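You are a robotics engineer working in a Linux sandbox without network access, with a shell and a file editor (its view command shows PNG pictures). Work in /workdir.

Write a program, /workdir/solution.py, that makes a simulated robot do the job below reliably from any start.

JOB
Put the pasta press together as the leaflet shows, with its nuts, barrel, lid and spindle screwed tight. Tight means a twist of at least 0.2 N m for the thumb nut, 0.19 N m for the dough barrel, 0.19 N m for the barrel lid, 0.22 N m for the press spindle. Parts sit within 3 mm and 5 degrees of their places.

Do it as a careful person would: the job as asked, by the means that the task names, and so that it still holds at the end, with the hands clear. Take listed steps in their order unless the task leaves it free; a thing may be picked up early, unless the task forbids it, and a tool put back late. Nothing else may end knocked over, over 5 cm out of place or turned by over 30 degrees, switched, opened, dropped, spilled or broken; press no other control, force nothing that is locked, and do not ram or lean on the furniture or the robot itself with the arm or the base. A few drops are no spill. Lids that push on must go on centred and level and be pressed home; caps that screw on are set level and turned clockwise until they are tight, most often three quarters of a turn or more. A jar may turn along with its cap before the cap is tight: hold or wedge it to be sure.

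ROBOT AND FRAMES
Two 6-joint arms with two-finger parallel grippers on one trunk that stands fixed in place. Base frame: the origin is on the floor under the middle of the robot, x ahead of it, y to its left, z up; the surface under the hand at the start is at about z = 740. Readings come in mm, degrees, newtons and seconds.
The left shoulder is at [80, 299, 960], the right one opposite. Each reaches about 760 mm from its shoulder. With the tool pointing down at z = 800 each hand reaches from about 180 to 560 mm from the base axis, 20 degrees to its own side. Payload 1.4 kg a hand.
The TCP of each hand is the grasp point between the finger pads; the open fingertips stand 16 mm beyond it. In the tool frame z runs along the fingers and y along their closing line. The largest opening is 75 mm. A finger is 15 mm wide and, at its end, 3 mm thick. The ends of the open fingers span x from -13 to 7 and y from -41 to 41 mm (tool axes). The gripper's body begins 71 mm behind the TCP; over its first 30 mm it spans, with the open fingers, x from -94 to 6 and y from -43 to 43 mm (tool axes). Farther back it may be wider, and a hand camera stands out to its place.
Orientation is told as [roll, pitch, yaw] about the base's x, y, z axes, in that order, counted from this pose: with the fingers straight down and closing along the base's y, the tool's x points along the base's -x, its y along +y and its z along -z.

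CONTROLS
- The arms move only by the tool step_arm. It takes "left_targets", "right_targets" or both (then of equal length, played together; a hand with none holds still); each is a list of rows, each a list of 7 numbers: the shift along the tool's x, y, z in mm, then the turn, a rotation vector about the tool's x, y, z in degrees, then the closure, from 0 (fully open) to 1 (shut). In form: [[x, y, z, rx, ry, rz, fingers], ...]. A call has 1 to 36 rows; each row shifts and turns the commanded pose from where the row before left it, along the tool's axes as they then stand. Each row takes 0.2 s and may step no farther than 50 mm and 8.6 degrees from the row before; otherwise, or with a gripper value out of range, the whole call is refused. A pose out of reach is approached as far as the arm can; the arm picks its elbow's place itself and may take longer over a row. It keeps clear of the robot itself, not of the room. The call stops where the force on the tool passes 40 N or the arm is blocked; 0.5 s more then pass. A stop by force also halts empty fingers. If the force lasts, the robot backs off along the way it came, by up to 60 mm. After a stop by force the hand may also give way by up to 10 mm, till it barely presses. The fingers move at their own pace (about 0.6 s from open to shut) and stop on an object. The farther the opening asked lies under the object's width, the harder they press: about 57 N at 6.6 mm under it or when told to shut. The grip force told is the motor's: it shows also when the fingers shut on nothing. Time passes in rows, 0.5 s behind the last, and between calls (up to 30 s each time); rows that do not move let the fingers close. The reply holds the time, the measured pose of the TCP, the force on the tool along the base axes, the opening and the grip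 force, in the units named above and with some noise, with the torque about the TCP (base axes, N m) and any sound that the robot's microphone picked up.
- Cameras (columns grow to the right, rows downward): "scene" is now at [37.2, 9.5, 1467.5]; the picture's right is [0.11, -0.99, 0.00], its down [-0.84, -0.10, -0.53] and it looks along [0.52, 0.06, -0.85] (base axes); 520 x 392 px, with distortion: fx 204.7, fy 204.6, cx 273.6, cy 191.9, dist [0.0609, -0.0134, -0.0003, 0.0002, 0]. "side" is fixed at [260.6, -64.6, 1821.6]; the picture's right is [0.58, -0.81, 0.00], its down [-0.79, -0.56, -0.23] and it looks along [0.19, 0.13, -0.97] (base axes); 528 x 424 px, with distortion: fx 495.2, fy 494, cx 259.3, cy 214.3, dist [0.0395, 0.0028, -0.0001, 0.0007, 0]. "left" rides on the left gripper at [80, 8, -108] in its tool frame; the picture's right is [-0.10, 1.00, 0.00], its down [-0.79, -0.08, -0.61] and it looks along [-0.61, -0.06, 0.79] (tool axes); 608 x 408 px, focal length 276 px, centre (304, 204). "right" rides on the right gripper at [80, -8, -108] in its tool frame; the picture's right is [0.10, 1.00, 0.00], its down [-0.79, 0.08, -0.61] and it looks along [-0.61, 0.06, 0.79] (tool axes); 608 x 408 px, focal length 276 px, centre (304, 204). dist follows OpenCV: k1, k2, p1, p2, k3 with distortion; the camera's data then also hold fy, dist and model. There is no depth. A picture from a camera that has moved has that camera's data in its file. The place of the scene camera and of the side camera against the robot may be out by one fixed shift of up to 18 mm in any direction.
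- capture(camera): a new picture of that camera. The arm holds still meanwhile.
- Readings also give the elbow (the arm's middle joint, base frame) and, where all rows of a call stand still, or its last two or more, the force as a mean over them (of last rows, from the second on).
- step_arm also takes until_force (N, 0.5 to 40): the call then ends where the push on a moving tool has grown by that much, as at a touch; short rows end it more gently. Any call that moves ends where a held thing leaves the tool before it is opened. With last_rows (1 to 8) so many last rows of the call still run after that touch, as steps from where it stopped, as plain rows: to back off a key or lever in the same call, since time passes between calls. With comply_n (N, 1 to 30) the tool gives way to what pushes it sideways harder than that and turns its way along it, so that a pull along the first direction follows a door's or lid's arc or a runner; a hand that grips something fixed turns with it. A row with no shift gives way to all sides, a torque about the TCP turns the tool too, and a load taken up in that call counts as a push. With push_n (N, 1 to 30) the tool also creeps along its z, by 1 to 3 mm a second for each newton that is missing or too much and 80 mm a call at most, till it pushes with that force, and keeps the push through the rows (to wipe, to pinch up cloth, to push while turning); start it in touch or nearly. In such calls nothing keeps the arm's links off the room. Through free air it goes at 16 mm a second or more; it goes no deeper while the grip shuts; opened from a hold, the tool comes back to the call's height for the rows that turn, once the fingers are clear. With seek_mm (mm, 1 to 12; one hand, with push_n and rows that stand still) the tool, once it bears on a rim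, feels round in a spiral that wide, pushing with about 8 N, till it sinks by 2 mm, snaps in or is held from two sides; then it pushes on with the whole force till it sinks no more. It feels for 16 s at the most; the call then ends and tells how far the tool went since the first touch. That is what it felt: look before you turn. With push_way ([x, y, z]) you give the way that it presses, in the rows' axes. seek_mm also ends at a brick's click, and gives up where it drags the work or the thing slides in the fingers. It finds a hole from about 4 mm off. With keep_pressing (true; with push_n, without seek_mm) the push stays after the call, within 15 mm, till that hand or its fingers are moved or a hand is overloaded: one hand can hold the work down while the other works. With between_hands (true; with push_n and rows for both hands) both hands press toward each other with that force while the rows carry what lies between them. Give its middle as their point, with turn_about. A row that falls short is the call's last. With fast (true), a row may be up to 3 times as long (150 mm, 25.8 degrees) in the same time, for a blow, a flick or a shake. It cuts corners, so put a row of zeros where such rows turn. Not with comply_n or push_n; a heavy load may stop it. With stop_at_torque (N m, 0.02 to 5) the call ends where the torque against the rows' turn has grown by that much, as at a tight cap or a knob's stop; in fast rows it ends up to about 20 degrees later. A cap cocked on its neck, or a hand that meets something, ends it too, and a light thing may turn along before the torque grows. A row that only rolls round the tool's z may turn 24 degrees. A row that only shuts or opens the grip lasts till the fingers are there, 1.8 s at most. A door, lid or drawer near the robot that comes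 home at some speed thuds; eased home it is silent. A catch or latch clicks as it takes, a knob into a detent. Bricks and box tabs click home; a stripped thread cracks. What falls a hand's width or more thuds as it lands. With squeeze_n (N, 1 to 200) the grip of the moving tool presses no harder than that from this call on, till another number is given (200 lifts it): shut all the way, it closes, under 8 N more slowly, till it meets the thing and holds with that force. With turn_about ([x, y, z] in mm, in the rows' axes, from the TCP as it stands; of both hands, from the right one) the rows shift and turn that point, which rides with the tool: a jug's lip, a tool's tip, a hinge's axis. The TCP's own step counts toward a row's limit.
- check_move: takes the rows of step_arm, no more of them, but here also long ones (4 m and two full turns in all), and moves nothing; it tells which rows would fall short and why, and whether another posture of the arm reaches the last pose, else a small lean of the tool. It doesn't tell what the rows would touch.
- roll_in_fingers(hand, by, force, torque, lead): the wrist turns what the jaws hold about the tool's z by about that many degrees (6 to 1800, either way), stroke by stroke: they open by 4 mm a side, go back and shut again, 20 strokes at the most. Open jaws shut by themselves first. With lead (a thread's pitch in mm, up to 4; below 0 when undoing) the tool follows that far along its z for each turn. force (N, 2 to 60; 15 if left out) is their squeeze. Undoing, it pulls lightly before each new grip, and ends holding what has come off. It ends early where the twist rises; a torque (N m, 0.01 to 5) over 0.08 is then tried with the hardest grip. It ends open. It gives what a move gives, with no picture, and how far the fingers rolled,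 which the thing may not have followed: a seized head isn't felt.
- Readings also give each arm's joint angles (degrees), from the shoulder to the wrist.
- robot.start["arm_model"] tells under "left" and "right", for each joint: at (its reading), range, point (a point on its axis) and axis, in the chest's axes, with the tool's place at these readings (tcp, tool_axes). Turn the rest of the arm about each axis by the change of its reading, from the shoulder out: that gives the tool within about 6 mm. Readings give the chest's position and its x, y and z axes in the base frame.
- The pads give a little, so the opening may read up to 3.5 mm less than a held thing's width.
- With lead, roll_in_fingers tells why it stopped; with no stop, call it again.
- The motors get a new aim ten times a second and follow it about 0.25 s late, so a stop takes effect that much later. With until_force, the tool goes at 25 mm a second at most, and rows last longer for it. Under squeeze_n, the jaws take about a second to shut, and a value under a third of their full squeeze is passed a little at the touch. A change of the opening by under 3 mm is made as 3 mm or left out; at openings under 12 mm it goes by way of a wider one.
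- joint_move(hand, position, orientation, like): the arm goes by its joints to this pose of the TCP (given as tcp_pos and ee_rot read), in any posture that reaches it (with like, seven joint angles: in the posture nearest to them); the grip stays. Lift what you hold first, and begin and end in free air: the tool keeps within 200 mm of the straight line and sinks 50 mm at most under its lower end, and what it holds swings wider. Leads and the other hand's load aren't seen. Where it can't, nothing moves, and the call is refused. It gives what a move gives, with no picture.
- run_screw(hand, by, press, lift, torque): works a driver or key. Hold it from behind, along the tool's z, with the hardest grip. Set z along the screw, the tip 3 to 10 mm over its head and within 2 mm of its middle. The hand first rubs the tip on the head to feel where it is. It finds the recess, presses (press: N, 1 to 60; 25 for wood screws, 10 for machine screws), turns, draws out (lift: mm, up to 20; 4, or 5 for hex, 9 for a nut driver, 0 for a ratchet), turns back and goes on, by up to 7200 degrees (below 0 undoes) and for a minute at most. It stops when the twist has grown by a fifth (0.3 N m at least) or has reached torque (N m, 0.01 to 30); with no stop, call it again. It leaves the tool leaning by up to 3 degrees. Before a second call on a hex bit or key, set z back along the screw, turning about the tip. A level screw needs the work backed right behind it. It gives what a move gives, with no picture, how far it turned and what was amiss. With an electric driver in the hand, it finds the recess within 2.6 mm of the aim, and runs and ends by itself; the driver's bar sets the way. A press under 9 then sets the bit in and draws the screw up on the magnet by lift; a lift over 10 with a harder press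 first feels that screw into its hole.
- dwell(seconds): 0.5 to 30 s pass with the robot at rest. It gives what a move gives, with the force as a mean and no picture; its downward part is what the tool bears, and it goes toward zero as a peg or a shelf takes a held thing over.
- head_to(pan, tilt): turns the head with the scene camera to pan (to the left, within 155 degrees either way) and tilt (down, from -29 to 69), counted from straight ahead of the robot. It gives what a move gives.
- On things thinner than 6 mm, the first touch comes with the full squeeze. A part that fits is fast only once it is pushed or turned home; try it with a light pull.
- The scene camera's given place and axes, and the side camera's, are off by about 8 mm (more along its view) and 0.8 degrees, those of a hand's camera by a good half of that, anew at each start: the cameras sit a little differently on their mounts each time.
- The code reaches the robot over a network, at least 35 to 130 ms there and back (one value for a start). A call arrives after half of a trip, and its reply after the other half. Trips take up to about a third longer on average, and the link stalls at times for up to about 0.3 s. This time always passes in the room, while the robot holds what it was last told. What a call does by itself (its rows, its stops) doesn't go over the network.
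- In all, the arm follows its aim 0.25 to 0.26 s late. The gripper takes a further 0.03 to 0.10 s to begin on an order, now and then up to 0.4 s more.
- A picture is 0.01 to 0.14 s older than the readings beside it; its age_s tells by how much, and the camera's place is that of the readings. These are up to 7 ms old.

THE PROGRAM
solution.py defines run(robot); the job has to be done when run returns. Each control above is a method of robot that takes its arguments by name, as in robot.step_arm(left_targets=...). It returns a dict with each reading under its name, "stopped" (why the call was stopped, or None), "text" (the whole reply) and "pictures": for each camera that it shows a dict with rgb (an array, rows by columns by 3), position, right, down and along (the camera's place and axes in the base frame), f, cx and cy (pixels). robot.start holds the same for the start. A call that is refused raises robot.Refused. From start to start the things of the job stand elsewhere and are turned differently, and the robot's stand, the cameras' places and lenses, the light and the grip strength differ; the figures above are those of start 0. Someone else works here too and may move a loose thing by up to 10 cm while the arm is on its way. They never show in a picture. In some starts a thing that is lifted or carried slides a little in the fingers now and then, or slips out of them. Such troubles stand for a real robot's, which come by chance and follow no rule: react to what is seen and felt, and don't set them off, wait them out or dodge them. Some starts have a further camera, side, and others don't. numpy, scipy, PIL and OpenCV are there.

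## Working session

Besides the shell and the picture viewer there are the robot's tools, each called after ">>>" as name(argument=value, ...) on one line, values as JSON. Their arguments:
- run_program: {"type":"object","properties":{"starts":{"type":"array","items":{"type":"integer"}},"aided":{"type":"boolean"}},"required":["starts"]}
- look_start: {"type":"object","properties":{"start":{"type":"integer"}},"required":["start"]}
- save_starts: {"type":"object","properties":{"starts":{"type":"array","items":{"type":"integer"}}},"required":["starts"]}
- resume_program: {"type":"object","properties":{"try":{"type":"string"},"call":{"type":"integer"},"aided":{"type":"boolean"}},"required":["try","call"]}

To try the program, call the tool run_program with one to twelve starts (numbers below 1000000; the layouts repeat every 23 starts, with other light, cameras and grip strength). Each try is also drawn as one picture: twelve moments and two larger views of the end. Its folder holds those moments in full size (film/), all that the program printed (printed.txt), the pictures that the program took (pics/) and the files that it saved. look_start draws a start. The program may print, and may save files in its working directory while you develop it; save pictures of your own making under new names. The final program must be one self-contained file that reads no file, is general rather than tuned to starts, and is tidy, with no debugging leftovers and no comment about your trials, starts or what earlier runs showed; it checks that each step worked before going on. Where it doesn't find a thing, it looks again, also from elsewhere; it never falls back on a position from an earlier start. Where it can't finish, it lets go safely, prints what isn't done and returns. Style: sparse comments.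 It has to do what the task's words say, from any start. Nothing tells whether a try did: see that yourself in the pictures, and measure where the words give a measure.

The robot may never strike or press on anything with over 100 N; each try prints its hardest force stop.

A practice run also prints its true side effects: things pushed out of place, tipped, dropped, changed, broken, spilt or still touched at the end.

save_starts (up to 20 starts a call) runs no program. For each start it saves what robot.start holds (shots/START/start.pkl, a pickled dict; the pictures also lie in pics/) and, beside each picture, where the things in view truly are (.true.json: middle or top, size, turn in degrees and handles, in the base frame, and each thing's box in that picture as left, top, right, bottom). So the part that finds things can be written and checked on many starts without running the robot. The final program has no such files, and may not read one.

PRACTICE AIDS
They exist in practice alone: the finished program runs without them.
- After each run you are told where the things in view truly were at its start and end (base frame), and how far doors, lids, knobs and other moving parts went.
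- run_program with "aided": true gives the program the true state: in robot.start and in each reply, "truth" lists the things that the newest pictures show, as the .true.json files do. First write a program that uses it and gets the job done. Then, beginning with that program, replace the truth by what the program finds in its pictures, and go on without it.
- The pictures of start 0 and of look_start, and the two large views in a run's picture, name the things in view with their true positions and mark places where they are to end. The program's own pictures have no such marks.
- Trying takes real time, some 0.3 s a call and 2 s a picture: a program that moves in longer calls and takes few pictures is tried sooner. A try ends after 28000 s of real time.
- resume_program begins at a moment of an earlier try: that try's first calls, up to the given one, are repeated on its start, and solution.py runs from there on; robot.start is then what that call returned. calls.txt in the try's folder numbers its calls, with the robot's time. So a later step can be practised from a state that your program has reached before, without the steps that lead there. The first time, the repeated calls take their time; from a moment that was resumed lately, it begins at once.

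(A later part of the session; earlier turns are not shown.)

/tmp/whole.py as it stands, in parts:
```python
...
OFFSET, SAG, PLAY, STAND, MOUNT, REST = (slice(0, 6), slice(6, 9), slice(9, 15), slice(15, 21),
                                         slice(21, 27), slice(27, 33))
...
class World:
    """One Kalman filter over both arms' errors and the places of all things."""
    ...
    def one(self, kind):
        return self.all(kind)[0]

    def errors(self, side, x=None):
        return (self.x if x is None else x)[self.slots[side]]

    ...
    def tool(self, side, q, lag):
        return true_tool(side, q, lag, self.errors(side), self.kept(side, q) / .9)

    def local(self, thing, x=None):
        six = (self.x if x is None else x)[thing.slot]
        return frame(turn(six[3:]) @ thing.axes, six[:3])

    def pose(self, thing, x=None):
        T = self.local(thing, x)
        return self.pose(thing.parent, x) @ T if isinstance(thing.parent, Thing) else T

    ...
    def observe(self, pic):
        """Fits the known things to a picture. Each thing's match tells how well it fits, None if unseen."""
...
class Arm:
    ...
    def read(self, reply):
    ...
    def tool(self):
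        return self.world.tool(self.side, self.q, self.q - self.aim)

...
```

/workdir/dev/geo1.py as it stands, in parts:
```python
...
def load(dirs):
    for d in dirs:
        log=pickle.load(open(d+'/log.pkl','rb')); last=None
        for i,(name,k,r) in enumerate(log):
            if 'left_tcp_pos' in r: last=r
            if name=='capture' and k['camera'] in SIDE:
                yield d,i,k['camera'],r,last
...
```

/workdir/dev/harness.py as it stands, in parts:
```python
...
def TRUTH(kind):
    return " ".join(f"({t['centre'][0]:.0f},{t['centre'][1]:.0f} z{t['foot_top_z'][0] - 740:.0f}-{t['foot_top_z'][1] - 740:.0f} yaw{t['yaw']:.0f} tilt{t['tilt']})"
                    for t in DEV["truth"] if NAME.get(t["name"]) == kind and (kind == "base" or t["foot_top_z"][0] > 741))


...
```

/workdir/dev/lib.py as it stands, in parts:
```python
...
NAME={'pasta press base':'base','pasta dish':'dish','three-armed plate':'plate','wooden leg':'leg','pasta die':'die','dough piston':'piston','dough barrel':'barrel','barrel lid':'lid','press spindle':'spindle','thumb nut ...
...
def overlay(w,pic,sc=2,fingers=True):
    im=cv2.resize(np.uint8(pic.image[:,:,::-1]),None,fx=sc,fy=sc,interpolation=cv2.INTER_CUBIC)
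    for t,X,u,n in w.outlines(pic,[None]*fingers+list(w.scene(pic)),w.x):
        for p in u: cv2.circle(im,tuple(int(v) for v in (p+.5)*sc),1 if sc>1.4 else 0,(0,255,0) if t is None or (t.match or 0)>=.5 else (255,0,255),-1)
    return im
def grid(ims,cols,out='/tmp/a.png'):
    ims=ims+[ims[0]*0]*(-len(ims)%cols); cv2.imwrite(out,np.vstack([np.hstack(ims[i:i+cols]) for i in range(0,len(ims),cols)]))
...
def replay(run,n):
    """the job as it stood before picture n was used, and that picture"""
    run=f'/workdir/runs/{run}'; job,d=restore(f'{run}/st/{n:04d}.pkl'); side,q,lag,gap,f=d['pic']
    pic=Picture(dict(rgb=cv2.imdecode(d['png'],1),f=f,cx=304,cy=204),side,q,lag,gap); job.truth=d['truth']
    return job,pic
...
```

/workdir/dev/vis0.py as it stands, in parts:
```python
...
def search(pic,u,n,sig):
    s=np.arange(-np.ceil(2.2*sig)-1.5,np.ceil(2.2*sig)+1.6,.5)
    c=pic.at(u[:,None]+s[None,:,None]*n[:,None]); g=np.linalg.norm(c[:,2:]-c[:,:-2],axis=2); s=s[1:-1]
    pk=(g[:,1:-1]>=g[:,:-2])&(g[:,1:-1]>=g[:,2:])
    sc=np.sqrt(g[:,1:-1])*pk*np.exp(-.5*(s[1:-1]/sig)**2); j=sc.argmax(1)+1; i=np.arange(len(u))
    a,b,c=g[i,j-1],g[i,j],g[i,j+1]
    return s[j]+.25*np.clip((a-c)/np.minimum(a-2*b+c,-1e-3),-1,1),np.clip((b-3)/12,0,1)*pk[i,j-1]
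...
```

```bash
cd /workdir/runs; grep -E "peck|then|SETBACK|INSERT|FITTED|ASIDE|picked" 035_start57/out.txt | cut -c1-190 | tail -75; cd ../dev; python pecks.py 035 | cut -c1-900
```

```text
333s #216 INSERT dish 0 0.25 left Grip(yaw=7.857725741895202, tilt=10, hold=Hold(pinch=20, width=3.6, opening=22, wall=-1, short=0)) Grip(yaw=-44.837934828891804, tilt=10, hold=Hold(pinch=20
360s #236 peck dish (0, 0) [ 2.49 -0.94  4.02] [-0.72  0.91 -2.37] lean 0.28 [-0.02  1.78 -0.31  0.11  0.12 -0.04]
365s #241 FITTED dish 0.98 [ 1.15  0.06 13.35] truth (329,44 z14-40 yaw78 tilt0) (330,43 z0-95 yaw-134 tilt0)
365s #241 INSERT leg 1 0.19 left Grip(yaw=-50.00779772162327, tilt=20, hold=Hold(pinch=48, width=21.8, opening=44, wall=0, short=0)) Grip(yaw=-44.720590150835605, tilt=20, hold=Hold(pinch=48
395s #264 peck leg (0, 0) [ 0.64 -1.21  4.97] [-1.1   0.24 -4.25] lean 0.83 [ 0.07  1.51 -0.16  0.02  0.1   0.04]
396s #265 then [ -1.61  -0.19 -10.28]
407s #274 FITTED leg 0.74 [-57.16 -33.    14.  ] truth (377,-3 z14-74 yaw-167 tilt0) (330,43 z0-95 yaw-134 tilt0)
407s #274 INSERT leg 0 0.36 right Grip(yaw=-3.2372670033511373, tilt=10, hold=Hold(pinch=48, width=21.8, opening=44, wall=0, short=0)) Grip(yaw=58.06947091762274, tilt=10, hold=Hold(pinch=48
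441s #298 peck leg (0, 0) [1.38 1.67 5.23] [-0.03 -0.52 -4.67] lean 1.19 [-0.01  1.48 -0.36  0.3  -0.01 -0.01]
443s #299 then [ -0.16  -0.62 -13.16]
453s #308 FITTED leg 0.95 [-0. 66. 14.] truth (377,-3 z14-74 yaw-167 tilt0) (266,24 z14-74 yaw142 tilt0) (330,43 z0-95 yaw-134 tilt0)
453s #308 INSERT leg 2 1.7 right Grip(yaw=-3.489167126439833, tilt=45, hold=Hold(pinch=48, width=21.8, opening=44, wall=0, short=0)) Grip(yaw=67.19456132034234, tilt=45, hold=Hold(pinch=48, 
487s #333 peck leg (0, 0) [0.14 0.49 4.42] [-1.63  0.4  -1.95] lean 1.09 [-0.1   1.52 -0.22  0.08  0.01 -0.  ]
489s #334 then [-0.62  1.16 -9.04]
504s #346 FITTED leg 0.87 [ 57.16 -33.    14.  ] truth (346,107 z14-74 yaw141 tilt0) (377,-3 z14-74 yaw-167 tilt0) (266,24 z14-74 yaw142 tilt0) (330,43 z0-95 yaw-134 tilt0)
504s #346 INSERT plate 0 0.04 right Grip(yaw=-12.49184132259857, tilt=10, hold=Hold(pinch=19.5, width=51, opening=61, wall=0, short=0)) Grip(yaw=63.38621667215595, tilt=10, hold=Hold(pinch=1
545s #380 peck plate (0, 0) [0.69 0.89 3.17] [-0.41 -0.45 -4.08] lean 1.18 [ 0.02  0.89 -1.31 -0.03 -0.02  0.11]
547s #381 then [  0.75  -1.76 -17.38]
553s #387 FITTED plate 0.94 [ 0.38 -0.35 73.18] truth (334,59 z74-92 yaw-14 tilt0) (330,43 z0-95 yaw-134 tilt0)
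553s #387 INSERT nut 1 0.45 right Grip(yaw=-29.444333830130628, tilt=0, hold=Hold(pinch=13.5, width=26.6, opening=48, wall=0, short=0)) Grip(yaw=115.29917281813178, tilt=0, hold=Hold(pinch=1
590s #416 peck nut (0, 0) [1.61 0.93 5.23] [-0.29 -0.27 -2.75] lean 0.12 [-0.01  1.67 -0.29  0.03  0.19 -0.03]
594s #418 then [ 1.1  -0.62 -8.73]
706s #449 FITTED nut 0.91 [-57.16 -33.    82.  ] truth (377,-3 z82-96 yaw93 tilt0) (330,43 z0-95 yaw-134 tilt0)
706s #449 INSERT nut 0 0.77 right Grip(yaw=-26.20934767695225, tilt=0, hold=Hold(pinch=13.5, width=26.6, opening=48, wall=0, short=0)) Grip(yaw=130.09533356402943, tilt=0, hold=Hold(pinch=13
732s #467 peck nut (0, 0) [0.83 2.78 6.95] [-0.83 -0.53 -6.07] lean 1.26 [-0.04  1.2  -0.28  0.11 -0.02  0.03]
736s #469 then [ 0.55 -0.18 -7.11]
863s #512 FITTED nut 0.9 [ 0. 66. 82.] truth (377,-3 z82-96 yaw93 tilt0) (266,24 z82-96 yaw-76 tilt0) (330,43 z0-95 yaw-134 tilt0)
863s #512 ASIDE nut 0.74 right Grip(yaw=27.882704510732303, tilt=10, hold=Hold(pinch=13.5, width=26.6, opening=48, wall=0, short=0)) Grip(yaw=84.17983011986423, tilt=10, hold=Hold(pinch=13.5
889s #533 INSERT nut 2 0.89 left Grip(yaw=-80.18450929168773, tilt=0, hold=Hold(pinch=13.5, width=26.6, opening=48, wall=0, short=0)) Grip(yaw=48.7823301989893, tilt=0, hold=Hold(pinch=13.5,
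931s #559 peck nut (0, 0) [ 2.26 -1.09  5.67] [-0.71  0.3  -3.66] lean 0.95 [ 0.06  1.66 -0.34  0.15  0.17  0.03]
934s #561 then [-0.94 -0.57 -8.34]
1047s #590 FITTED nut 0.93 [ 57.16 -33.    82.  ] truth (345,107 z82-96 yaw65 tilt0) (377,-3 z82-96 yaw93 tilt0) (266,25 z82-96 yaw-76 tilt0) (330,43 z0-95 yaw-134 tilt0)
1047s #590 INSERT die 0 2.17 left Grip(yaw=1.3257919170037256, tilt=0, hold=Hold(pinch=19.5, width=43, opening=64, wall=0, short=0)) Grip(yaw=-44.62758169377572, tilt=0, hold=Hold(pinch=19.5
1078s #614 peck die (0, 0) [ 1.14 -0.93  5.  ] [-0.9   0.11 -6.11] lean 0.71 [ 0.05  1.19 -0.55  0.72 -0.14  0.05]
1080s #615 then [ -1.24   0.42 -10.6 ]
1084s #619 FITTED die 0.9 [ 0.31 -0.39 82.  ] truth (329,44 z82-100 yaw-178 tilt0) (330,43 z0-95 yaw-134 tilt0)
1084s #619 ASIDE barrel 1.01 left Grip(yaw=-11.592031744077966, tilt=38, hold=Hold(pinch=58, width=57.6, opening=75, wall=0, short=0)) Grip(yaw=-8.695502877424769, tilt=38, hold=Hold(pinch=5
1111s #641 INSERT barrel 0 0.3 left Grip(yaw=-8.925837135654866, tilt=0, hold=Hold(pinch=58, width=57.6, opening=75, wall=0, short=0)) Grip(yaw=27.38870786862889, tilt=0, hold=Hold(pinch=58,
1138s #663 peck barrel (0, 0) [ 1.2  -0.4   4.75] [-2.44 -0.04 -3.2 ] lean 1.21 [-0.04  1.26 -0.76  0.42  0.06 -0.17]
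1143s #665 then [ 1.92 -0.15 -4.68]
1185s #701 peck barrel (0, 0) [-2.56  1.31 11.57] [-2.59  2.69 11.35] lean 0.45 [-0.18  3.59 -0.3   0.    0.59 -0.18]
1190s #703 then [-13.75  14.76   1.86]
1234s #739 peck barrel [2. 0.] [ 1.01 -2.53 10.04] [ 1.35 -1.57 10.09] lean 0.24 [-0.09  3.17 -0.21 -0.03  0.53 -0.01]
1239s #741 then [-15.02  13.77   1.15]
1282s #777 peck barrel [-2.  0.] [ 0.27 -2.03 11.39] [ 0.41 -2.08 10.91] lean 0.33 [-0.03  3.16  0.02 -0.09  0.6   0.04]
1287s #779 then [-15.92  18.98  -2.5 ]
1337s #815 peck barrel [1.   1.73] [ 3.74 -0.76  8.95] [ 3.74 -0.84  8.42] lean 0.9 [-0.    2.88 -0.14  0.13  0.72 -0.05]
1341s #817 then [-12.02  15.56  -1.4 ]
1387s #853 peck barrel [-1.   -1.73] [ 6.12 -8.18 12.03] [ 6.16 -8.49  8.47] lean 1.44 [-0.03  2.67  0.18  0.07  0.65 -0.02]
1392s #855 then [-11.07  16.81  -1.28]
1438s #891 peck barrel [-1.    1.73] [1.84 0.22 8.55] [ 1.57 -0.17  8.09] lean 0.56 [ 0.02  2.83 -0.05  0.23  0.78 -0.03]
1443s #893 then [-12.04  16.04  -1.57]
1490s #929 peck barrel [ 1.   -1.73] [ 3.49 -2.46  8.54] [ 3.16 -2.83  8.15] lean 0.22 [-0.04  2.62  0.22 -0.01  0.69 -0.03]
1494s #931 then [-11.32  17.16  -1.48]
1503s #933 SETBACK the barrel does not go in
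1533s #953 picked out [('barrel', array([465.81, 176.09]))]
1533s #953 INSERT barrel 0 0.3 left Grip(yaw=-16.97893051956242, tilt=0, hold=Hold(pinch=58, width=57.6, opening=75, wall=0, short=0)) Grip(yaw=27.378035967780278, tilt=0, hold=Hold(pinch=58
1567s #975 SETBACK the base is not where it was
1592s #988 picked out [('base', array([307.1 ,  58.82]))]
1592s #988 INSERT barrel 0 0.3 left Grip(yaw=-15.584048981111595, tilt=0, hold=Hold(pinch=58, width=57.6, opening=75, wall=0, short=0)) Grip(yaw=27.77859512271801, tilt=0, hold=Hold(pinch=58
1622s #1013 peck barrel (0, 0) [ 1.89 -1.79  5.09] [-1.37 -0.01 -4.53] lean 1.37 [ 0.07  1.11 -0.77  0.34  0.44  0.03]
1631s #1020 then [ 0.89 -0.11 -7.97]
1679s #1041 FITTED barrel 0.93 [ 0.34 -0.38 82.  ] truth (314,63 z82-159 yaw49 tilt0) (314,62 z0-95 yaw-147 tilt0)
1679s #1041 INSERT piston 0 2.22 right Grip(yaw=11.652607000509057, tilt=10, hold=Hold(pinch=37, width=14, opening=36, wall=0, short=0)) Grip(yaw=55.37053206869034, tilt=10, hold=Hold(pinch=
1711s #1063 peck piston (0, 0) [0.95 0.36 4.88] [-0.18 -0.1  -6.07] lean 1.48 [-0.02  1.4  -0.61  0.33  0.07 -0.01]
1712s #1064 then [  0.16  -0.26 -15.43]
1718s #1069 FITTED piston 0.98 [  0.07  -0.31 100.  ] truth (315,63 z100-142 yaw-100 tilt0) (314,62 z0-95 yaw-147 tilt0)
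1718s #1069 ASIDE lid 0.54 left Grip(yaw=3.4000145119926346, tilt=20, hold=Hold(pinch=13, width=58, opening=75, wall=0, short=0)) Grip(yaw=5.376705428050741, tilt=20, hold=Hold(pinch=13, wid
1760s #1096 INSERT lid 0 1.06 left Grip(yaw=5.208455366393581, tilt=0, hold=Hold(pinch=13, width=58, opening=75, wall=0, short=0)) Grip(yaw=27.73693841320987, tilt=0, hold=Hold(pinch=13, wid
1786s #1120 peck lid (0, 0) [ 0.03 -0.71  5.68] [ 0.17 -0.47 -5.56] lean 1.57 [ 0.    1.07 -0.11  0.24  0.14 -0.04]
1800s #1132 then [-0.06  0.32 -7.42]
1840s #1151 FITTED lid 0.87 [  0.37  -0.42 149.  ] truth (314,63 z149-171 yaw-141 tilt0) (314,62 z0-95 yaw-147 tilt0)
1840s #1151 INSERT spindle 0 0.59 right Grip(yaw=22.493254397281852, tilt=20, hold=Hold(pinch=48, width=26, opening=48, wall=0, short=0)) Grip(yaw=55.38128177312596, tilt=20, hold=Hold(pinch
1877s #1177 peck spindle (0, 0) [-0.08  0.78  5.84] [-0.37 -0.02 -4.54] lean 1.4 [ 0.02  1.04 -0.69 -0.45 -0.06  0.04]
1879s #1178 then [ -0.37  -0.07 -13.55]
dish 47:-4.3/None 50:-2.4/None 52:-2.5/None 54:-2.5/None 55:-3.4/None 57:-2.4/None 59:-3.6/None 60:-3.1/None 62:-2.1/None 63:-3.7/None 64:-2.7/None 66:-2.9/None
leg 47:-3.6/-12.7 47:-7.2/-19.1 47:-6.2/-14.9 50:-2.0/-11.6 50:-5.5/-15.2 50:-2.3/-10.2 52:-7.6/-18.0 52:-7.8/-17.8 52:-6.2/-14.6 54:-4.7/-13.0 54:-6.0/-15.0 54:-2.2/-11.7 55:-3.7/-13.2 55:-2.7/-12.1 55:-4.8/-13.2 57:-4.2/-10.3 57:-4.7/-13.2 57:-1.9/-9.0 59:-4.6/-14.0 59:-6.1/-17.6 59:-5.5/-13.6 60:-4.8/-15.1 60:-2.9/-14.3 60:-4.0/-11.4 62:-6.2/-14.7 62:-5.5/-14.6 62:-6.0/-16.5 63:-4.4/-13.5 63:-6.1/-14.6 63:-3.0/-12.3 64:-2.4/-12.5 64:-6.0/-14.8 64:-2.1/-10.8 66:-2.7/-9.8 66:-7.4/-17.2 66:-4.4/-12.3
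plate 47:-8.4/-8.4 50:-4.8/-14.0 54:-5.8/-13.5 55:-5.7/-16.2 57:-4.1/-17.4 59:-4.2/-16.9 60:-3.1/-13.5 62:-5.4/-14.5 63:-7.4/-18.0 64:-5.2/-16.8 66:-4.9/-14.9
nut 47:-3.8/-8.8 47:-2.2/-9.1 47:-3.4/-8.8 50:-2.4/-8.6 50:-2.3/-7.7 50:-3.7/-8.3 52:6.9/8.4 *52:6.1/7.3 *52:5.9/7.4 *52:5.8/7.0 *52:5.5/7.1 *52:5.5/7.1 *52:5.4/6.3 *52:5.4/6.4 52:6.1/6.6 *52:5.7/7.4 *52:5.6/6.8 *52:6.6/7.7 *52:5.8/7.2 *52:5.6/6.5 *52:5.5/6.7 *52:5.8/6.0 52:5.8/6.8 *52:5.7/7.2 *52:6.6/7.7 *52:7.6/7.1 *52:7.8/7.3 *52:7.9/7.6 *52:7.9/7.1 *52:7.8/7.2 52:8.2/7.3 *52:8.1/7.2 *52:8.3/7.2 *52:8.1/7.4 *52:-6.8/-8.7 52:-3.4/-8.5 52:-4.7/-13.1 54:-3.1/-8.6 54:-2.1/-9.4 54:-3.2/-9.1 55:-3.7/-8.1 55:-2.7/-9.2 55:-6.5/-8.0 57:-2.8/-8.7 57:-6.1/-7.1 57:-3.7/-8.3 59:-2.5/-8.6 59:-3.2/-8.3 59:-3.1/-8.6 60:-3.8/-8.6 60:-2.7/-8.2 60:-3.6/-9.4 62:-2.6/-9.2 62:-4.1/-8.7 62:-3.3/-8.8 63:-2.7/-8.9 63:-3.6/-9.3 63:-3.4/-8.7 64:-3.5/-9.6 64:-3.6/-8.0 64:-3.5/-8.9 66:-2.1/-8.3 66:-3.1/-8.6 66:-3.3/-9.0
die 47:-2.8/-9.8 50:-2.3/-10.2 54:-4.5/-8.0 55:-6.6/-10.8 57:-6.1/-10.6 59:-3.4/-10.5 60:-4.3/-9.8 62:-4.1/-10.3 63:-5.0/-11.0 64:-3.0/-10.3 66:-2.6/-10.9
barrel 47:-4.8/-7.8 50:-4.2/-8.2 54:-4.4/-7.8 55:-6.8/-8.3 57:-3.2/-4.7 *57:11.3/1.9 *57:10.1/1.2 *57:10.9/-2.5 *57:8.4/-1.4 *57:8.5/-1.3 *57:8.1/-1.6 *57:8.2/-1.5 57:-4.5/-8.0 59:-2.6/-4.1 *59:10.7/-5.4 60:-5.4/-8.1 62:-0.2/-7.4 63:-5.2/-8.0 64:-4.1/-8.0 66:-3.5/-7.6
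piston 47:-2.4/-13.2 50:-2.4/-12.4 54:-3.8/-13.2 55:-2.1/-14.7 57:-6.1/-15.4 60:-3.2/-13.2 62:-5.4/-15.2 63:-3.1/-12.1 64:-5.9/-14.0 66:-3.6/-12.6
lid 47:-3.5/-7.4 50:-2.3/-8.0 54:-1.8/-7.5 55:-2.2/-7.8 57:-5.6/-7.4 60:-3.8/-7.0 62:-1.9/-7.9 63:-4.4/-7.8 64:-6.4/-7.6 66:-6.6/-7.6
spindle 47:-2.0/-10.6 50:-4.7/-14.7 55:-1.6/-12.1 57:-4.5/-13.6 60:-5.5/-15.4 62:-3.9/-12.5 64:-3.1/-11.8 66:-4.9/-15.6

dish 0.89/13.5/0.1 0.86/14.3/0.1 0.93/14.1/0.3 0.95/13.5/0.5 0.6/14.2/0.8 0.98/13.3/0.4 0.59/14.4/0.8 0.95/14.4/0.1 0.96/13.9/0.2 0.83/14.2/0.3 0.97/14.1/0.1 0.98/13.9/0.1
leg 0.84/13.0/0.6 0.96/12.8/0.8 0.89/13.0/0.6 0.86/12.7/0.4 0.9/14.2/0.4 0.88/13.4/0.4 0.91/14.1/0.3 0.87/12.5/0.2 0.87/13.7/0.6 0.82/12.7/0.6 0.96/13.4/0.3 0.92/12.8/0.6 0.9/14.3/0.3 0.8/13.6/0.6 0.97/12.9/0.1 0.74/13.8/1.3 0.95/14.3/0.6 0.87/13.4/0.3 0.91/14.2/1.1 0.93/13.8/0.6 0.89/13.5/1.0 0.93/13.7/0.4 0.92/14.4/0.5 0.85/13.1/0.5 0.8/13.8/1.1 0.9/14.0/0.8 0.91/13.4/0.3 0.95/14.4/0.3 0.85/13.0/0.5 0.85/13.6/0.3 0.73/12.7/0.2 0.92/14.2/0.3 0.89/13.1/0.1 0.97/14.0/0.7 0.97/14.0/0.2 0.95/13.2/0.3
plate 0.89/73.5/0.3 0.91/73.8/0.2 0.53/74.7/4.3 0.9/73.7/0.6 0.89/73.7/0.5 0.94/73.2/0.2 0.92/73.5/0.4 0.93/73.9/0.4 0.87/73.5/0.4 0.91/73.2/0.1 0.85/73.8/0.3 0.91/73.7/0.2
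nut 0.85/80.8/0.5 0.95/80.7/1.7 0.82/81.6/0.4 0.93/81.5/1.0 0.91/80.7/0.6 0.85/80.9/0.8 0.89/81.4/0.2 0.93/81.1/1.0 0.8/81.0/1.8 0.9/81.5/1.2 0.91/81.5/1.1 0.84/81.1/0.9 0.85/81.8/0.6 0.88/81.8/1.8 0.91/81.8/0.7 0.9/80.7/1.4 0.93/80.9/0.8 0.92/81.6/0.7 0.91/81.1/0.2 0.88/81.2/1.1 0.86/80.9/0.9 0.93/81.8/1.1 0.79/81.5/0.2 0.85/81.6/1.6 0.85/81.9/0.6 0.86/80.4/1.6 0.92/80.9/1.4 0.93/81.7/0.7 0.95/80.7/1.3 0.66/81.9/0.3 0.82/80.3/0.6 0.8/80.8/0.9 0.91/81.4/0.8 0.91/81.3/0.9 0.89/80.8/1.2
die 0.93/80.5/0.4 0.97/81.5/1.0 0.97/81.9/0.7 0.88/81.5/0.5 0.9/82.1/1.0 0.91/82.0/0.9 0.92/81.8/0.9 0.96/81.4/0.9 0.95/80.6/0.5 0.9/82.8/1.4 0.94/81.5/0.4
barrel 0.87/80.8/0.4 0.89/80.7/0.8 0.97/80.8/0.9 0.97/80.3/0.4 0.93/80.9/0.8 0.94/81.4/1.0 0.94/80.8/0.1 0.96/80.7/0.7 0.9/80.8/0.8 0.97/80.9/0.5
piston 0.96/101.0/1.4 0.87/101.7/1.5 0.97/101.7/1.1 0.91/101.3/1.5 0.98/101.6/1.2 0.9/100.5/1.3 None/100.0/0.0 0.86/101.0/1.3 None/100.0/0.1 None/100.0/0.0
lid 0.83/147.8/0.9 0.86/148.0/1.0 0.83/148.1/0.7 0.82/147.6/1.1 0.87/148.8/1.4 0.9/148.7/0.3 0.87/148.7/0.7 0.86/148.6/1.2 0.86/148.4/0.5 0.88/147.6/0.8
spindle 0.86/147.5/1.9 0.88/141.9/0.6 0.85/144.5/1.2 0.85/143.0/0.4 0.83/145.6/2.4 0.89/142.7/0.8 0.88/142.8/1.1 0.88/145.3/1.4 0.96/143.2/0.8
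dish [0.62 0.68 0.94]; leg [0.74 0.8  0.92]; plate [0.82 0.82 0.88]; nut [0.64 0.78 0.88]; die [0.76 0.8  0.9 ]; barrel [0.62 0.78 0.87]; piston [0.64 0.68 0.85]; lid [0.64 0.7  0.86]; spindle [0.72 0.75 0.87]; x [0.84 0.84 0.87]; 
```

```bash
cd /workdir/dev; cat > /tmp/t.py <<'E'
from lib import *
ims=[]
for run,n in (('035_start59',599),('035_start57',665),('035_start57',1020)):
    job,pic=replay(run,n); w=job.world; arm=job.active; b=arm.held
    f=lambda:(arm.tool()@w.local(b))[:3,3]-w.pose(w.one('base'))[:3,3]
    print(f(),w.errors(arm.side)[REST],w.local(b)[:3,3]); w.observe(pic); print(f(),w.errors(arm.side)[REST],w.local(b)[:3,3], arm.q-arm.aim,[(t['name'],t['foot_top_z']) for t in job.truth if 'barrel' in t['name']])
    ims.append(overlay(w,pic,2)[:,200:1000])
grid(ims,2)
E
PYTHONPATH=$PYTHONPATH:. python /tmp/t.py; grep -E "#(65[5-9]|66[0-9]) " ../runs/035_start57/out.txt | cut -c1-200
```

```text
[ 4.38  0.03 88.61] [ 0.02  0.49  0.48  0.05 -0.13  0.1 ] [-1.47  0.81 66.33]
[ 2.39 -0.02 87.91] [-1.07 -0.71  0.57  0.01 -0.06 -0.11] [-1.99  0.75 66.31] [ 0.62  0.96 -0.66  1.6   1.48 -1.51] [('dough barrel', [825.0, 902.0]), ('barrel lid', [740.0, 762.0])]
[ 4.51  1.64 87.61] [ 0.13 -0.18  0.79 -0.01 -0.19  0.03] [-1.97  0.46 65.47]
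[ 2.21  0.27 87.32] [-1.38  0.1   0.36  0.14 -0.08 -0.1 ] [-2.64  0.46 65.25] [ 0.56  1.33 -0.72  1.97  1.39 -2.05] [('dough barrel', [825.0, 902.0]), ('barrel lid', [740.0, 762.0])]
[ 3.27  0.5  84.73] [-0.24  0.18  0.67 -0.1  -0.1  -0.01] [-0.92  0.82 65.73]
[ 1.28  0.24 84.03] [-1.1  -0.33  0.65  0.02 -0.11 -0.11] [-0.65  0.69 65.72] [ 0.61  1.63 -0.78  1.79  1.74 -1.94] [('dough barrel', [825.0, 902.0]), ('barrel lid', [740.0, 762.0])]
1131s #656 look base:0.91 dish:0.93 leg:0.93 plate:0.89 nut:0.91 nut:0.86 nut:0.90 barrel*:0.82 piston:1.00
1131s #656 held 0.82 [-1.34  0.3  65.2 ] [ 0.1  -1.84  0.1 ] 56.5 truth (332,45 z111-189 yaw62 tilt1)
1132s #658 look base:0.89 dish:0.95 leg:0.87 leg:0.92 plate:0.90 nut:0.94 nut:0.82 nut:0.96 barrel*:0.88 piston:1.00
1132s #658 held 0.88 [-1.59  0.33 65.2 ] [ 0.08 -1.99  0.1 ] 56.5 truth (330,42 z99-177 yaw61 tilt1)
1132s #658 settle [ 3.32  0.31 -4.62 -0.33  0.08  0.39]
1134s #659 settle [-0.85 -0.99  3.61 -0.83 -0.49  0.21]
1135s #660 settle [ 0.65 -0.78  1.51 -0.49 -0.75  0.29]
1136s #661 settle [ 0.1  -0.5   0.21 -0.29 -0.39  0.43]
1136s #662 look base:0.90 dish:0.94 leg:0.86 leg:0.91 plate:0.86 nut:0.94 nut:0.85 nut:0.94 barrel*:0.86 piston:1.00
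1136s #662 held 0.86 [-1.97  0.46 65.47] [-0.01 -2.19  0.1 ] 56.5 truth (332,43 z94-173 yaw61 tilt1)
1136s #662 settle [ 0.09 -0.58  0.25 -0.47 -0.3   0.43]
1138s #663 peck barrel (0, 0) [ 1.2  -0.4   4.75] [-2.44 -0.04 -3.2 ] lean 1.21 [-0.04  1.26 -0.76  0.42  0.06 -0.17]
1143s #664 stroke [ 1.95  1.04 64.05] 99.34 [-0.56 -1.33  0.72 -1.97 -1.39  2.05] [-0.53  0.    0.13] 56.5
1143s #665 look base:0.95 dish:0.91 leg:0.82 leg:0.95 plate:0.93 nut:0.90 nut:0.90 die:0.92 barrel*:0.85 piston:0.83
1143s #665 held 0.85 [-2.64  0.46 65.25] [-0.22 -3.06  0.04] 56.5 truth (330,43 z85-162 yaw-113 tilt0)
1143s #665 then [ 1.92 -0.15 -4.68]
1152s #669 look base:0.20 dish:0.18 leg:0.70 plate:0.33 nut:0.11 nut:0.32 nut:0.06 die:0.31 barrel*:0.78 piston:1.00
1152s #669 held 0.78 [-2.95  0.45 65.29] [-0.25 -3.65  0.04] 56.5 truth (327,45 z99-177 yaw61 tilt1)
1152s #669 settle [ 8.07 -2.14 -5.97 -1.1  -0.9   0.39]
```

View /tmp/a.png

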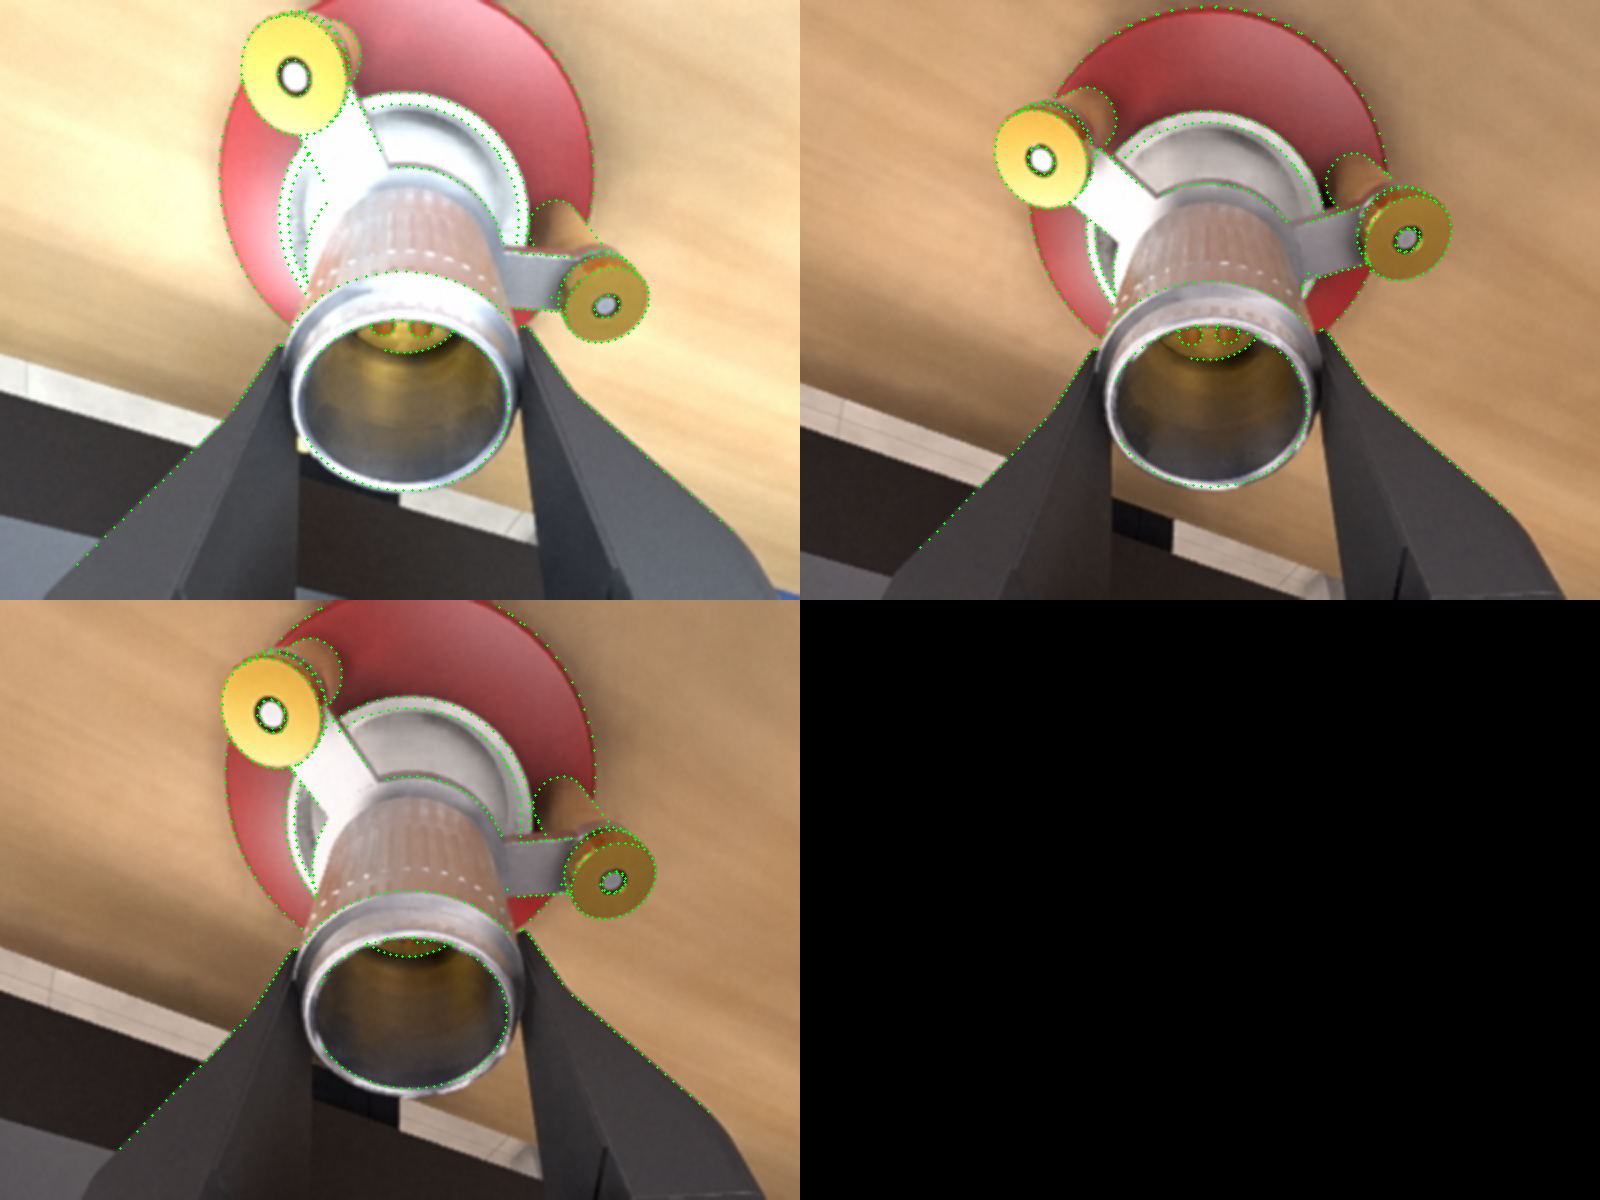

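```bash
cd /workdir/runs; grep -E "#(50[0-9]|51[0-9]|52[0-2]|57[0-9]|58[0-9]) " 035_start62/out.txt | grep -v settle| cut -c1-200;  grep -E "#(18[0-9]|19[0-9]|20[0-9]) " 035_start55/out.txt | grep -v settle| cut -c1-200; grep -E "#(72[0-9]|73[0-9]|74[0-9]|77[0-9]) " 035_start47/out.txt | grep -v settle| cut -c1-200; cd ../dev;  python zoom.py barrel 035_start62:505 035_start62:507 035_start62:522; cp /tmp/a.png /tmp/b.png; python zoom.py dish 035_start55:187 035_start55:196; cp /tmp/a.png /tmp/c.png;  python zoom.py spindle 035_start47:725 035_start47:746 035_start47:770
```

```text
961s #500 look base:0.95 dish:0.96 leg:0.80 leg:0.99 plate:0.95 nut:0.94 nut:0.94 nut:0.92 die:0.96 piston:0.81 lid:1.00
961s #500 CHECK die 0.96 [-0.37 -0.32 81.38] 0.89 truth (291,-28 z82-100 yaw-142 tilt0) (291,-28 z0-95 yaw-28 tilt0)
961s #500 FITTED die 0.96 [-0.53 -0.34 82.  ] truth (291,-28 z82-100 yaw-142 tilt0) (291,-28 z0-95 yaw-28 tilt0)
961s #500 CHECKPOINT die
961s #500 ASIDE barrel 3.58 right Grip(yaw=38.82386576983134, tilt=63, hold=Hold(pinch=58, width=57.6, opening=75, wall=0, short=0)) Grip(yaw=22.051062719076725, tilt=63, hold=Hold(pinch=58, width=57.
979s #505 look barrel:0.80 lid:1.00
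980s #507 look barrel:0.35 lid:0.92
980s #507 SETBACK the barrel is not where it was
995s #513 look base:0.87 dish:0.93 leg:1.00 plate:0.71 nut:0.79 lid:1.00
998s #515 look base:0.95 dish:0.95 leg:0.94 leg:1.00 plate:0.85 nut:0.87 nut:0.95 die:0.94 piston:0.90 lid:0.98
998s #515 picked out [('barrel', array([616.89, 149.44]))]
998s #515 ASIDE barrel 3.58 right Grip(yaw=38.90584334544664, tilt=63, hold=Hold(pinch=58, width=57.6, opening=75, wall=0, short=0)) Grip(yaw=22.051062719076725, tilt=63, hold=Hold(pinch=58, width=57.
1015s #520 look barrel:0.80 lid:1.00
1016s #522 look barrel:0.43 lid:0.82
1016s #522 SETBACK the barrel is not where it was
1138s #573 look base:0.85 dish:0.96 leg:1.00 plate:0.87 nut:0.76 lid:1.00
1141s #575 look base:0.91 dish:0.93 leg:0.93 leg:1.00 plate:0.78 nut:0.91 nut:0.95 die:0.96 piston:0.92 lid:0.97
1141s #575 picked out [('barrel', array([616.58, 149.69]))]
1141s #575 ASIDE barrel 3.58 right Grip(yaw=38.93634348796444, tilt=63, hold=Hold(pinch=58, width=57.6, opening=75, wall=0, short=0)) Grip(yaw=22.051062719076725, tilt=63, hold=Hold(pinch=58, width=57
1158s #580 look barrel:0.66 lid:1.00
1159s #582 look barrel:0.53 lid:0.83
1166s #587 look barrel:0.77 lid:0.90
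1168s #589 take barrel pinch at [-2.23  0.49  6.78] lean [-0.12  1.44  0.  ]
296s #181 look dish:0.55 leg:0.96 leg:0.96 plate:0.90 nut:0.95 die:0.86 spindle:0.64
299s #183 look dish:0.28 leg:0.97 die:0.99 spindle:0.71 holder:0.80
299s #183 picked out [('base', array([288.34,  32.56]))]
299s #183 base now [288.34  32.56] 19.15 (292,29 z0-95 yaw19 tilt0)
299s #183 CHECKPOINT bring_base
299s #183 SITE [290.  30.] True []
299s #183 SITE None True []
299s #183 INSERT dish 0 0.53 left Grip(yaw=9.898903152304294, tilt=10, hold=Hold(pinch=20, width=3.6, opening=22, wall=-1, short=0)) Grip(yaw=-25.509225575608454, tilt=10, hold=Hold(pinch=20, width=3.
313s #187 look dish:0.24 plate:0.73 piston:1.00 lid:0.95
313s #187 SETBACK the dish is not where it was
320s #192 look base:0.84 leg:0.90 leg:1.00 nut:0.55 die:0.80 piston:0.92 lid:0.98 spindle:1.00
323s #194 look base:0.94 barrel:0.76 piston:0.66 lid:0.89
323s #194 picked out [('dish', array([442.11, 212.9 ]))]
323s #194 SITE None True []
323s #194 INSERT dish 0 0.23 left Grip(yaw=11.159886644323343, tilt=10, hold=Hold(pinch=20, width=3.6, opening=22, wall=-1, short=0)) Grip(yaw=-25.611247271823018, tilt=10, hold=Hold(pinch=20, width=3
330s #196 look dish:0.47 plate:0.79 lid:0.95
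330s #196 SETBACK the dish is not where it was
336s #201 look base:0.85 leg:0.93 leg:1.00 nut:0.67 die:0.77 piston:0.80 lid:0.94 spindle:0.75
340s #203 look base:0.96 barrel:0.81 piston:0.65 lid:0.91
340s #203 picked out [('dish', array([441.72, 212.55]))]
340s #203 SITE None True []
340s #203 INSERT dish 0 0.23 left Grip(yaw=11.09684738820768, tilt=10, hold=Hold(pinch=20, width=3.6, opening=22, wall=-1, short=0)) Grip(yaw=-25.62802025772981, tilt=10, hold=Hold(pinch=20, width=3.6
347s #205 look dish:0.60 plate:0.78 lid:0.95
348s #207 look dish:0.82 plate:0.64 lid:0.94
1383s #720 tighten 11 [-0.64  1.19 -1.51  1.53 -1.09  4.13] [-0.12  0.03  0.57] 25.2
1384s #721 tighten 13 [-0.76  1.22 -1.52  1.53 -1.08  5.22] [-0.01 -0.07  0.72] 25.2
1388s #725 look base:0.83 dish:0.89 plate:0.86 nut:0.80 nut:0.87 nut:0.89 barrel:0.96 lid:0.84 spindle:0.86
1388s #725 CHECK spindle 0.86 [ -0.41  -0.34 147.49] 1.87 truth (280,-33 z145-200 yaw82 tilt0) (279,-33 z0-95 yaw45 tilt0)
1388s #725 SETBACK the spindle does not sit right
1392s #729 look base:0.88 dish:0.84 leg:0.87 leg:0.55 plate:0.81 nut:0.83 nut:0.92 nut:0.80 barrel:0.95 lid:0.86 spindle:0.91
1392s #729 CHECKPOINT inserted
1392s #730 look base:0.91 dish:0.81 leg:0.82 leg:0.59 plate:0.76 nut:0.86 nut:0.81 nut:0.72 barrel:0.95 lid:0.87 spindle:0.87
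1395s #732 look base:0.90 dish:0.84 plate:0.74 nut:0.86 nut:0.78 nut:0.96 barrel:0.88 lid:0.83 spindle:0.81
1397s #734 look base:0.90 dish:0.84 leg:0.67 plate:0.73 nut:0.91 nut:0.74 nut:0.84 barrel:0.96 lid:0.84 spindle:0.84
1399s #736 look base:0.83 dish:0.83 leg:0.79 plate:0.75 nut:0.88 nut:0.81 nut:0.83 barrel:0.96 lid:0.82 spindle:0.82
1406s #739 STOPPED step_arm stopped in row 17 (right hand): the torque grew by the amount asked; the commanded pose is now the measured one
1406s #739 send stopped [] [-3.7 -2.2 -0.2] [-0.19  0.01 -0.15]
1407s #740 stroke [-0.43 -2.46 51.1 ] 60.28 [-0.09  0.06 -0.05  0.13 -0.03  0.31] [-0.26  0.16  0.09] 25.7
1408s #741 tighten 3 [-0.2  -1.62  1.05  0.25  0.96  3.49] [-0.62  0.36  0.65] 25.7
1409s #742 tighten 5 [-0.02 -1.71  1.21  1.52  0.02  5.17] [-0.31  0.3   0.96] 25.7
1413s #746 look base:0.57 dish:0.50 leg:0.02 plate:0.27 nut:0.09 nut:0.20 nut:0.06 barrel:0.77 lid:0.69 spindle:0.88 holder:0.88
1413s #746 CHECK spindle 0.88 [ -0.51  -0.83 141.89] 0.63 truth (279,-36 z145-200 yaw23 tilt0) (279,-36 z0-95 yaw-15 tilt0)
1413s #746 SETBACK the spindle does not sit right
1461s #773 END cpu 96Traceback (most recent call last):
  File "/workdir/dev/zoom.py", line 5, in <module>
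    run,n=a.split(':'); job,pic=replay(run,int(n)); w=job.world
                                ~~~~~~^^^^^^^^^^^^
  File "/workdir/dev/lib.py", line 56, in replay
    run=f'/workdir/runs/{run}'; job,d=restore(f'{run}/st/{n:04d}.pkl'); side,q,lag,gap,f=d['pic']
                                      ~~~~~~~^^^^^^^^^^^^^^^^^^^^^^^^^
  File "/workdir/dev/lib.py", line 47, in restore
    d=pickle.load(open(path,'rb')); job=Job.__new__(Job); job.world=w=World(); job.arms=[Arm(job,n) for n in SIDES]
                  ~~~~^^^^^^^^^^^
FileNotFoundError: [Errno 2] No such file or directory: '/workdir/runs/035_start47/st/0770.pkl'
```

```bash
cd /workdir/dev; python zoom.py spindle 035_start47:725 035_start47:746 035_start47:730 035_start47:734 035_start54:676; python -c "
import cv2,numpy as np
a,b,c=[cv2.imread(f'/tmp/{k}.png') for k in 'abc']
cv2.imwrite('/tmp/a.png',np.vstack([a,np.hstack([b,c])]))"
```

```text
(no output)
```

View /tmp/a.png

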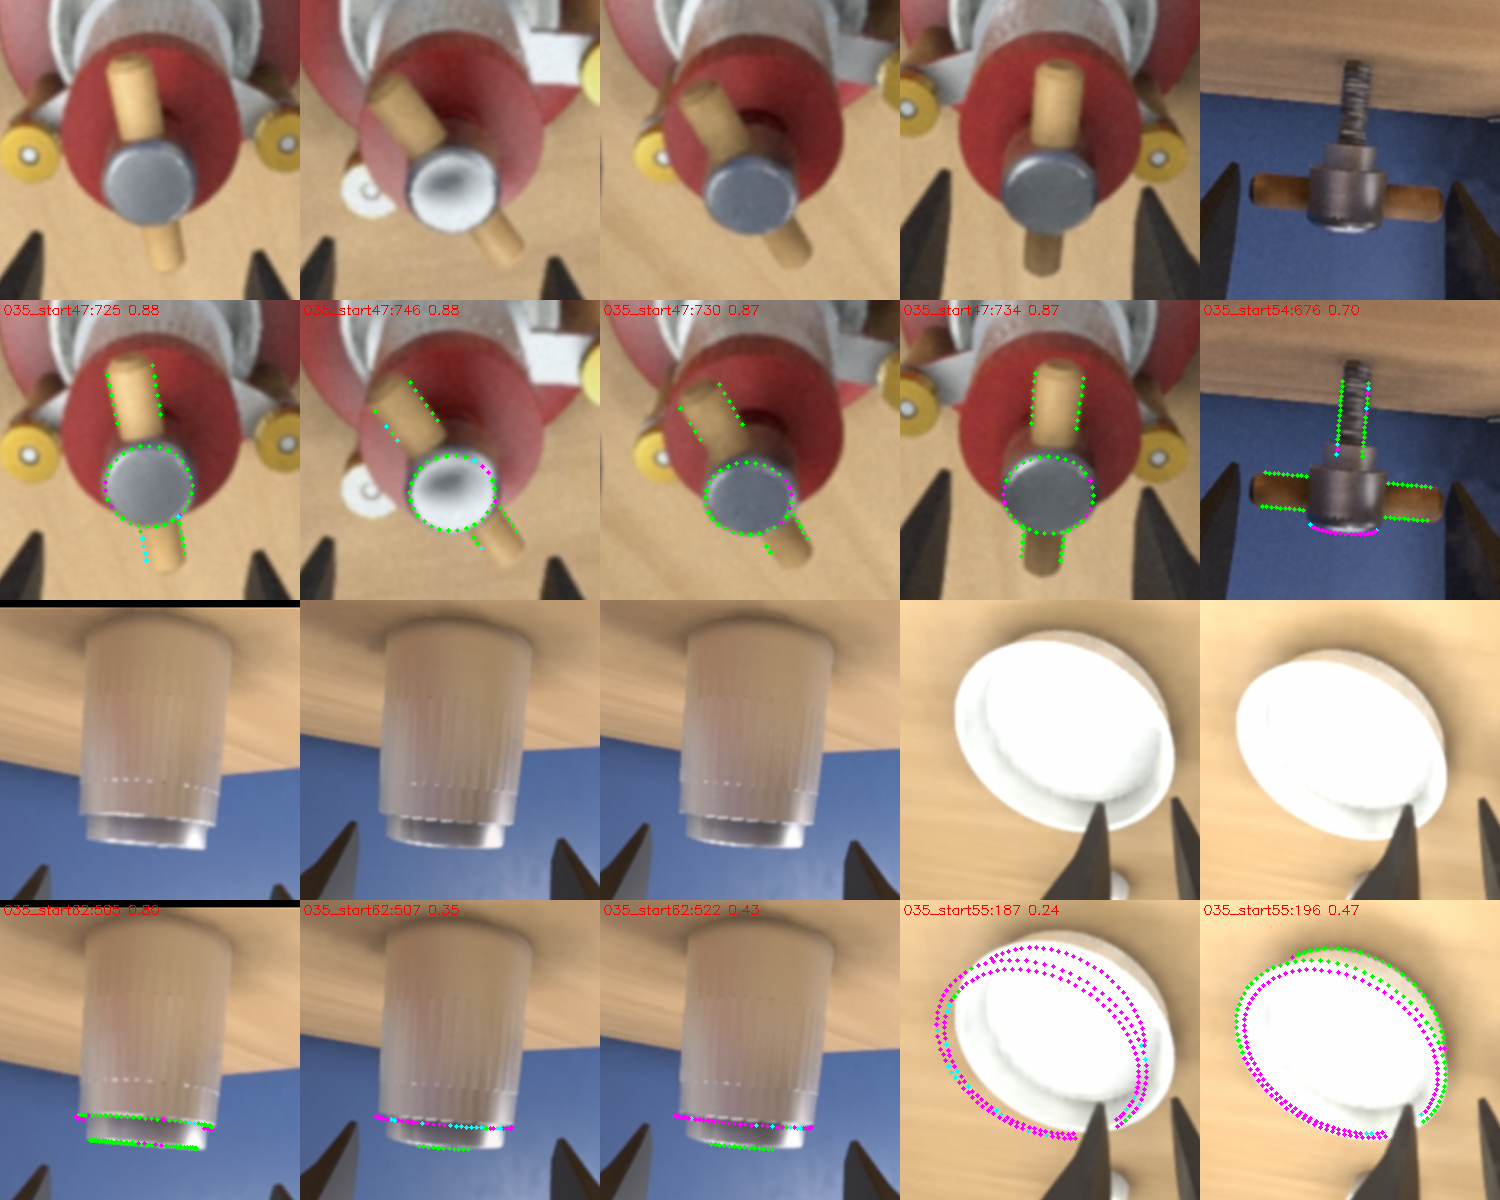

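```bash
cd /workdir/dev; cat > slips.py <<'E'
from lib import *
import re
for d in sorted(glob.glob('/workdir/runs/0*_start*')):
    try: L=open(d+'/out.txt').read().splitlines()
    except Exception: continue
    for i,l in enumerate(L):
        if ('STOPPED' in l and 'left the tool' in l) or 'slipped out' in l:
            n=int(l.split()[1][1:]); step=[x for x in L[:i] if re.search('ASIDE|INSERT|HAUL',x)]
            if not step: continue
            kind=step[-1].split()[3]; held=[x for x in L[:i] if ' held ' in x and 'STOP' not in x and 'SETB' not in x]
            n0=int(step[-1].split()[1][1:])
            res=None; seen=[]
            for f in sorted(glob.glob(d+'/st/*.pkl')):
                m=int(f[-8:-4])
                if m>n and m<n+70:
                    t=[(t['centre'],t['tilt']) for t in pickle.load(open(f,'rb'))['truth'] if NAME.get(t['name'])==kind]
                    if t and len(t)>=World.COUNTS[kind]: res=t; break
            print(d.split('/')[-1],n,kind,step[-1].split()[2],re.findall(r'tilt=(\d+)',step[-1])[:1],re.findall(r'row (\d+)',l),'calls since',n-n0,'last held',int(held[-1].split()[1][1:])-n if held else None,res)
E
python slips.py | cut -c1-250; ls ../runs | sed 's/_.*//' | uniq -c | tail -8 | tr '\n' ' '; grep -c "SLID" ../runs/03[45]*/out.txt | tr '\n' ' '; cat ../start0/pics/*.true.json 2>/dev/null | head -c 300
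```

```text
034_start10 591 nut INSERT ['0'] ['8'] calls since 21 last held -1 [([546.0, -391.0, 747.0], 0), ([354.0, -6.0, 829.0], 0), ([549.0, -148.0, 747.0], 0)]
035_start50 105 die ASIDE ['10'] ['4'] calls since 13 last held None [([273.0, 60.0, 749.0], 0)]
035_start50 755 piston INSERT ['10'] ['4'] calls since 11 last held -35 [([419.0, 230.0, 761.0], 0)]
035_start52 304 plate INSERT ['30'] ['26'] calls since 10 last held -1 [([299.0, -40.0, 844.0], 0)]
035_start52 1171 nut INSERT ['0'] ['11'] calls since 12 last held -1 [([305.0, -175.0, 747.0], 0), ([428.0, -105.0, 747.0], 180), ([352.0, -35.0, 829.0], 0)]
035_start59 458 nut INSERT ['0'] ['5'] calls since 12 last held -1 [([324.0, -128.0, 747.0], 0), ([315.0, -40.0, 829.0], 0), ([231.0, 37.0, 829.0], 0)]
035_start63 658 lid INSERT ['0'] ['5'] calls since 18 last held -1 [([293.0, 130.0, 751.0], 0)]
035_start64 632 lid ASIDE ['30'] ['4'] calls since 17 last held -30 [([639.0, 280.0, 751.0], 0)]
      1 028       1 029       1 030       1 031      12 032      12 033      12 034      12 035 ../runs/034_start0/out.txt:0 ../runs/034_start10/out.txt:0 ../runs/034_start12/out.txt:0 ../runs/034_start15/out.txt:2 ../runs/034_start19/out.txt:0 ../runs/034_start2/out.txt:1 ../runs/034_start21/out.txt:0 ../runs/034_start22/out.txt:0 ../runs/034_start3/out.txt:0 ../runs/034_start5/out.txt:0 ../runs/034_start7/out.txt:1 ../runs/034_start8/out.txt:0 ../runs/035_start47/out.txt:0 ../runs/035_start50/out.txt:1 ../runs/035_start52/out.txt:1 ../runs/035_start54/out.txt:0 ../runs/035_start55/out.txt:0 ../runs/035_start57/out.txt:4 ../runs/035_start59/out.txt:0 ../runs/035_start60/out.txt:0 ../runs/035_start62/out.txt:0 ../runs/035_start63/out.txt:0 ../runs/035_start64/out.txt:0 ../runs/035_start66/out.txt:0 
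```

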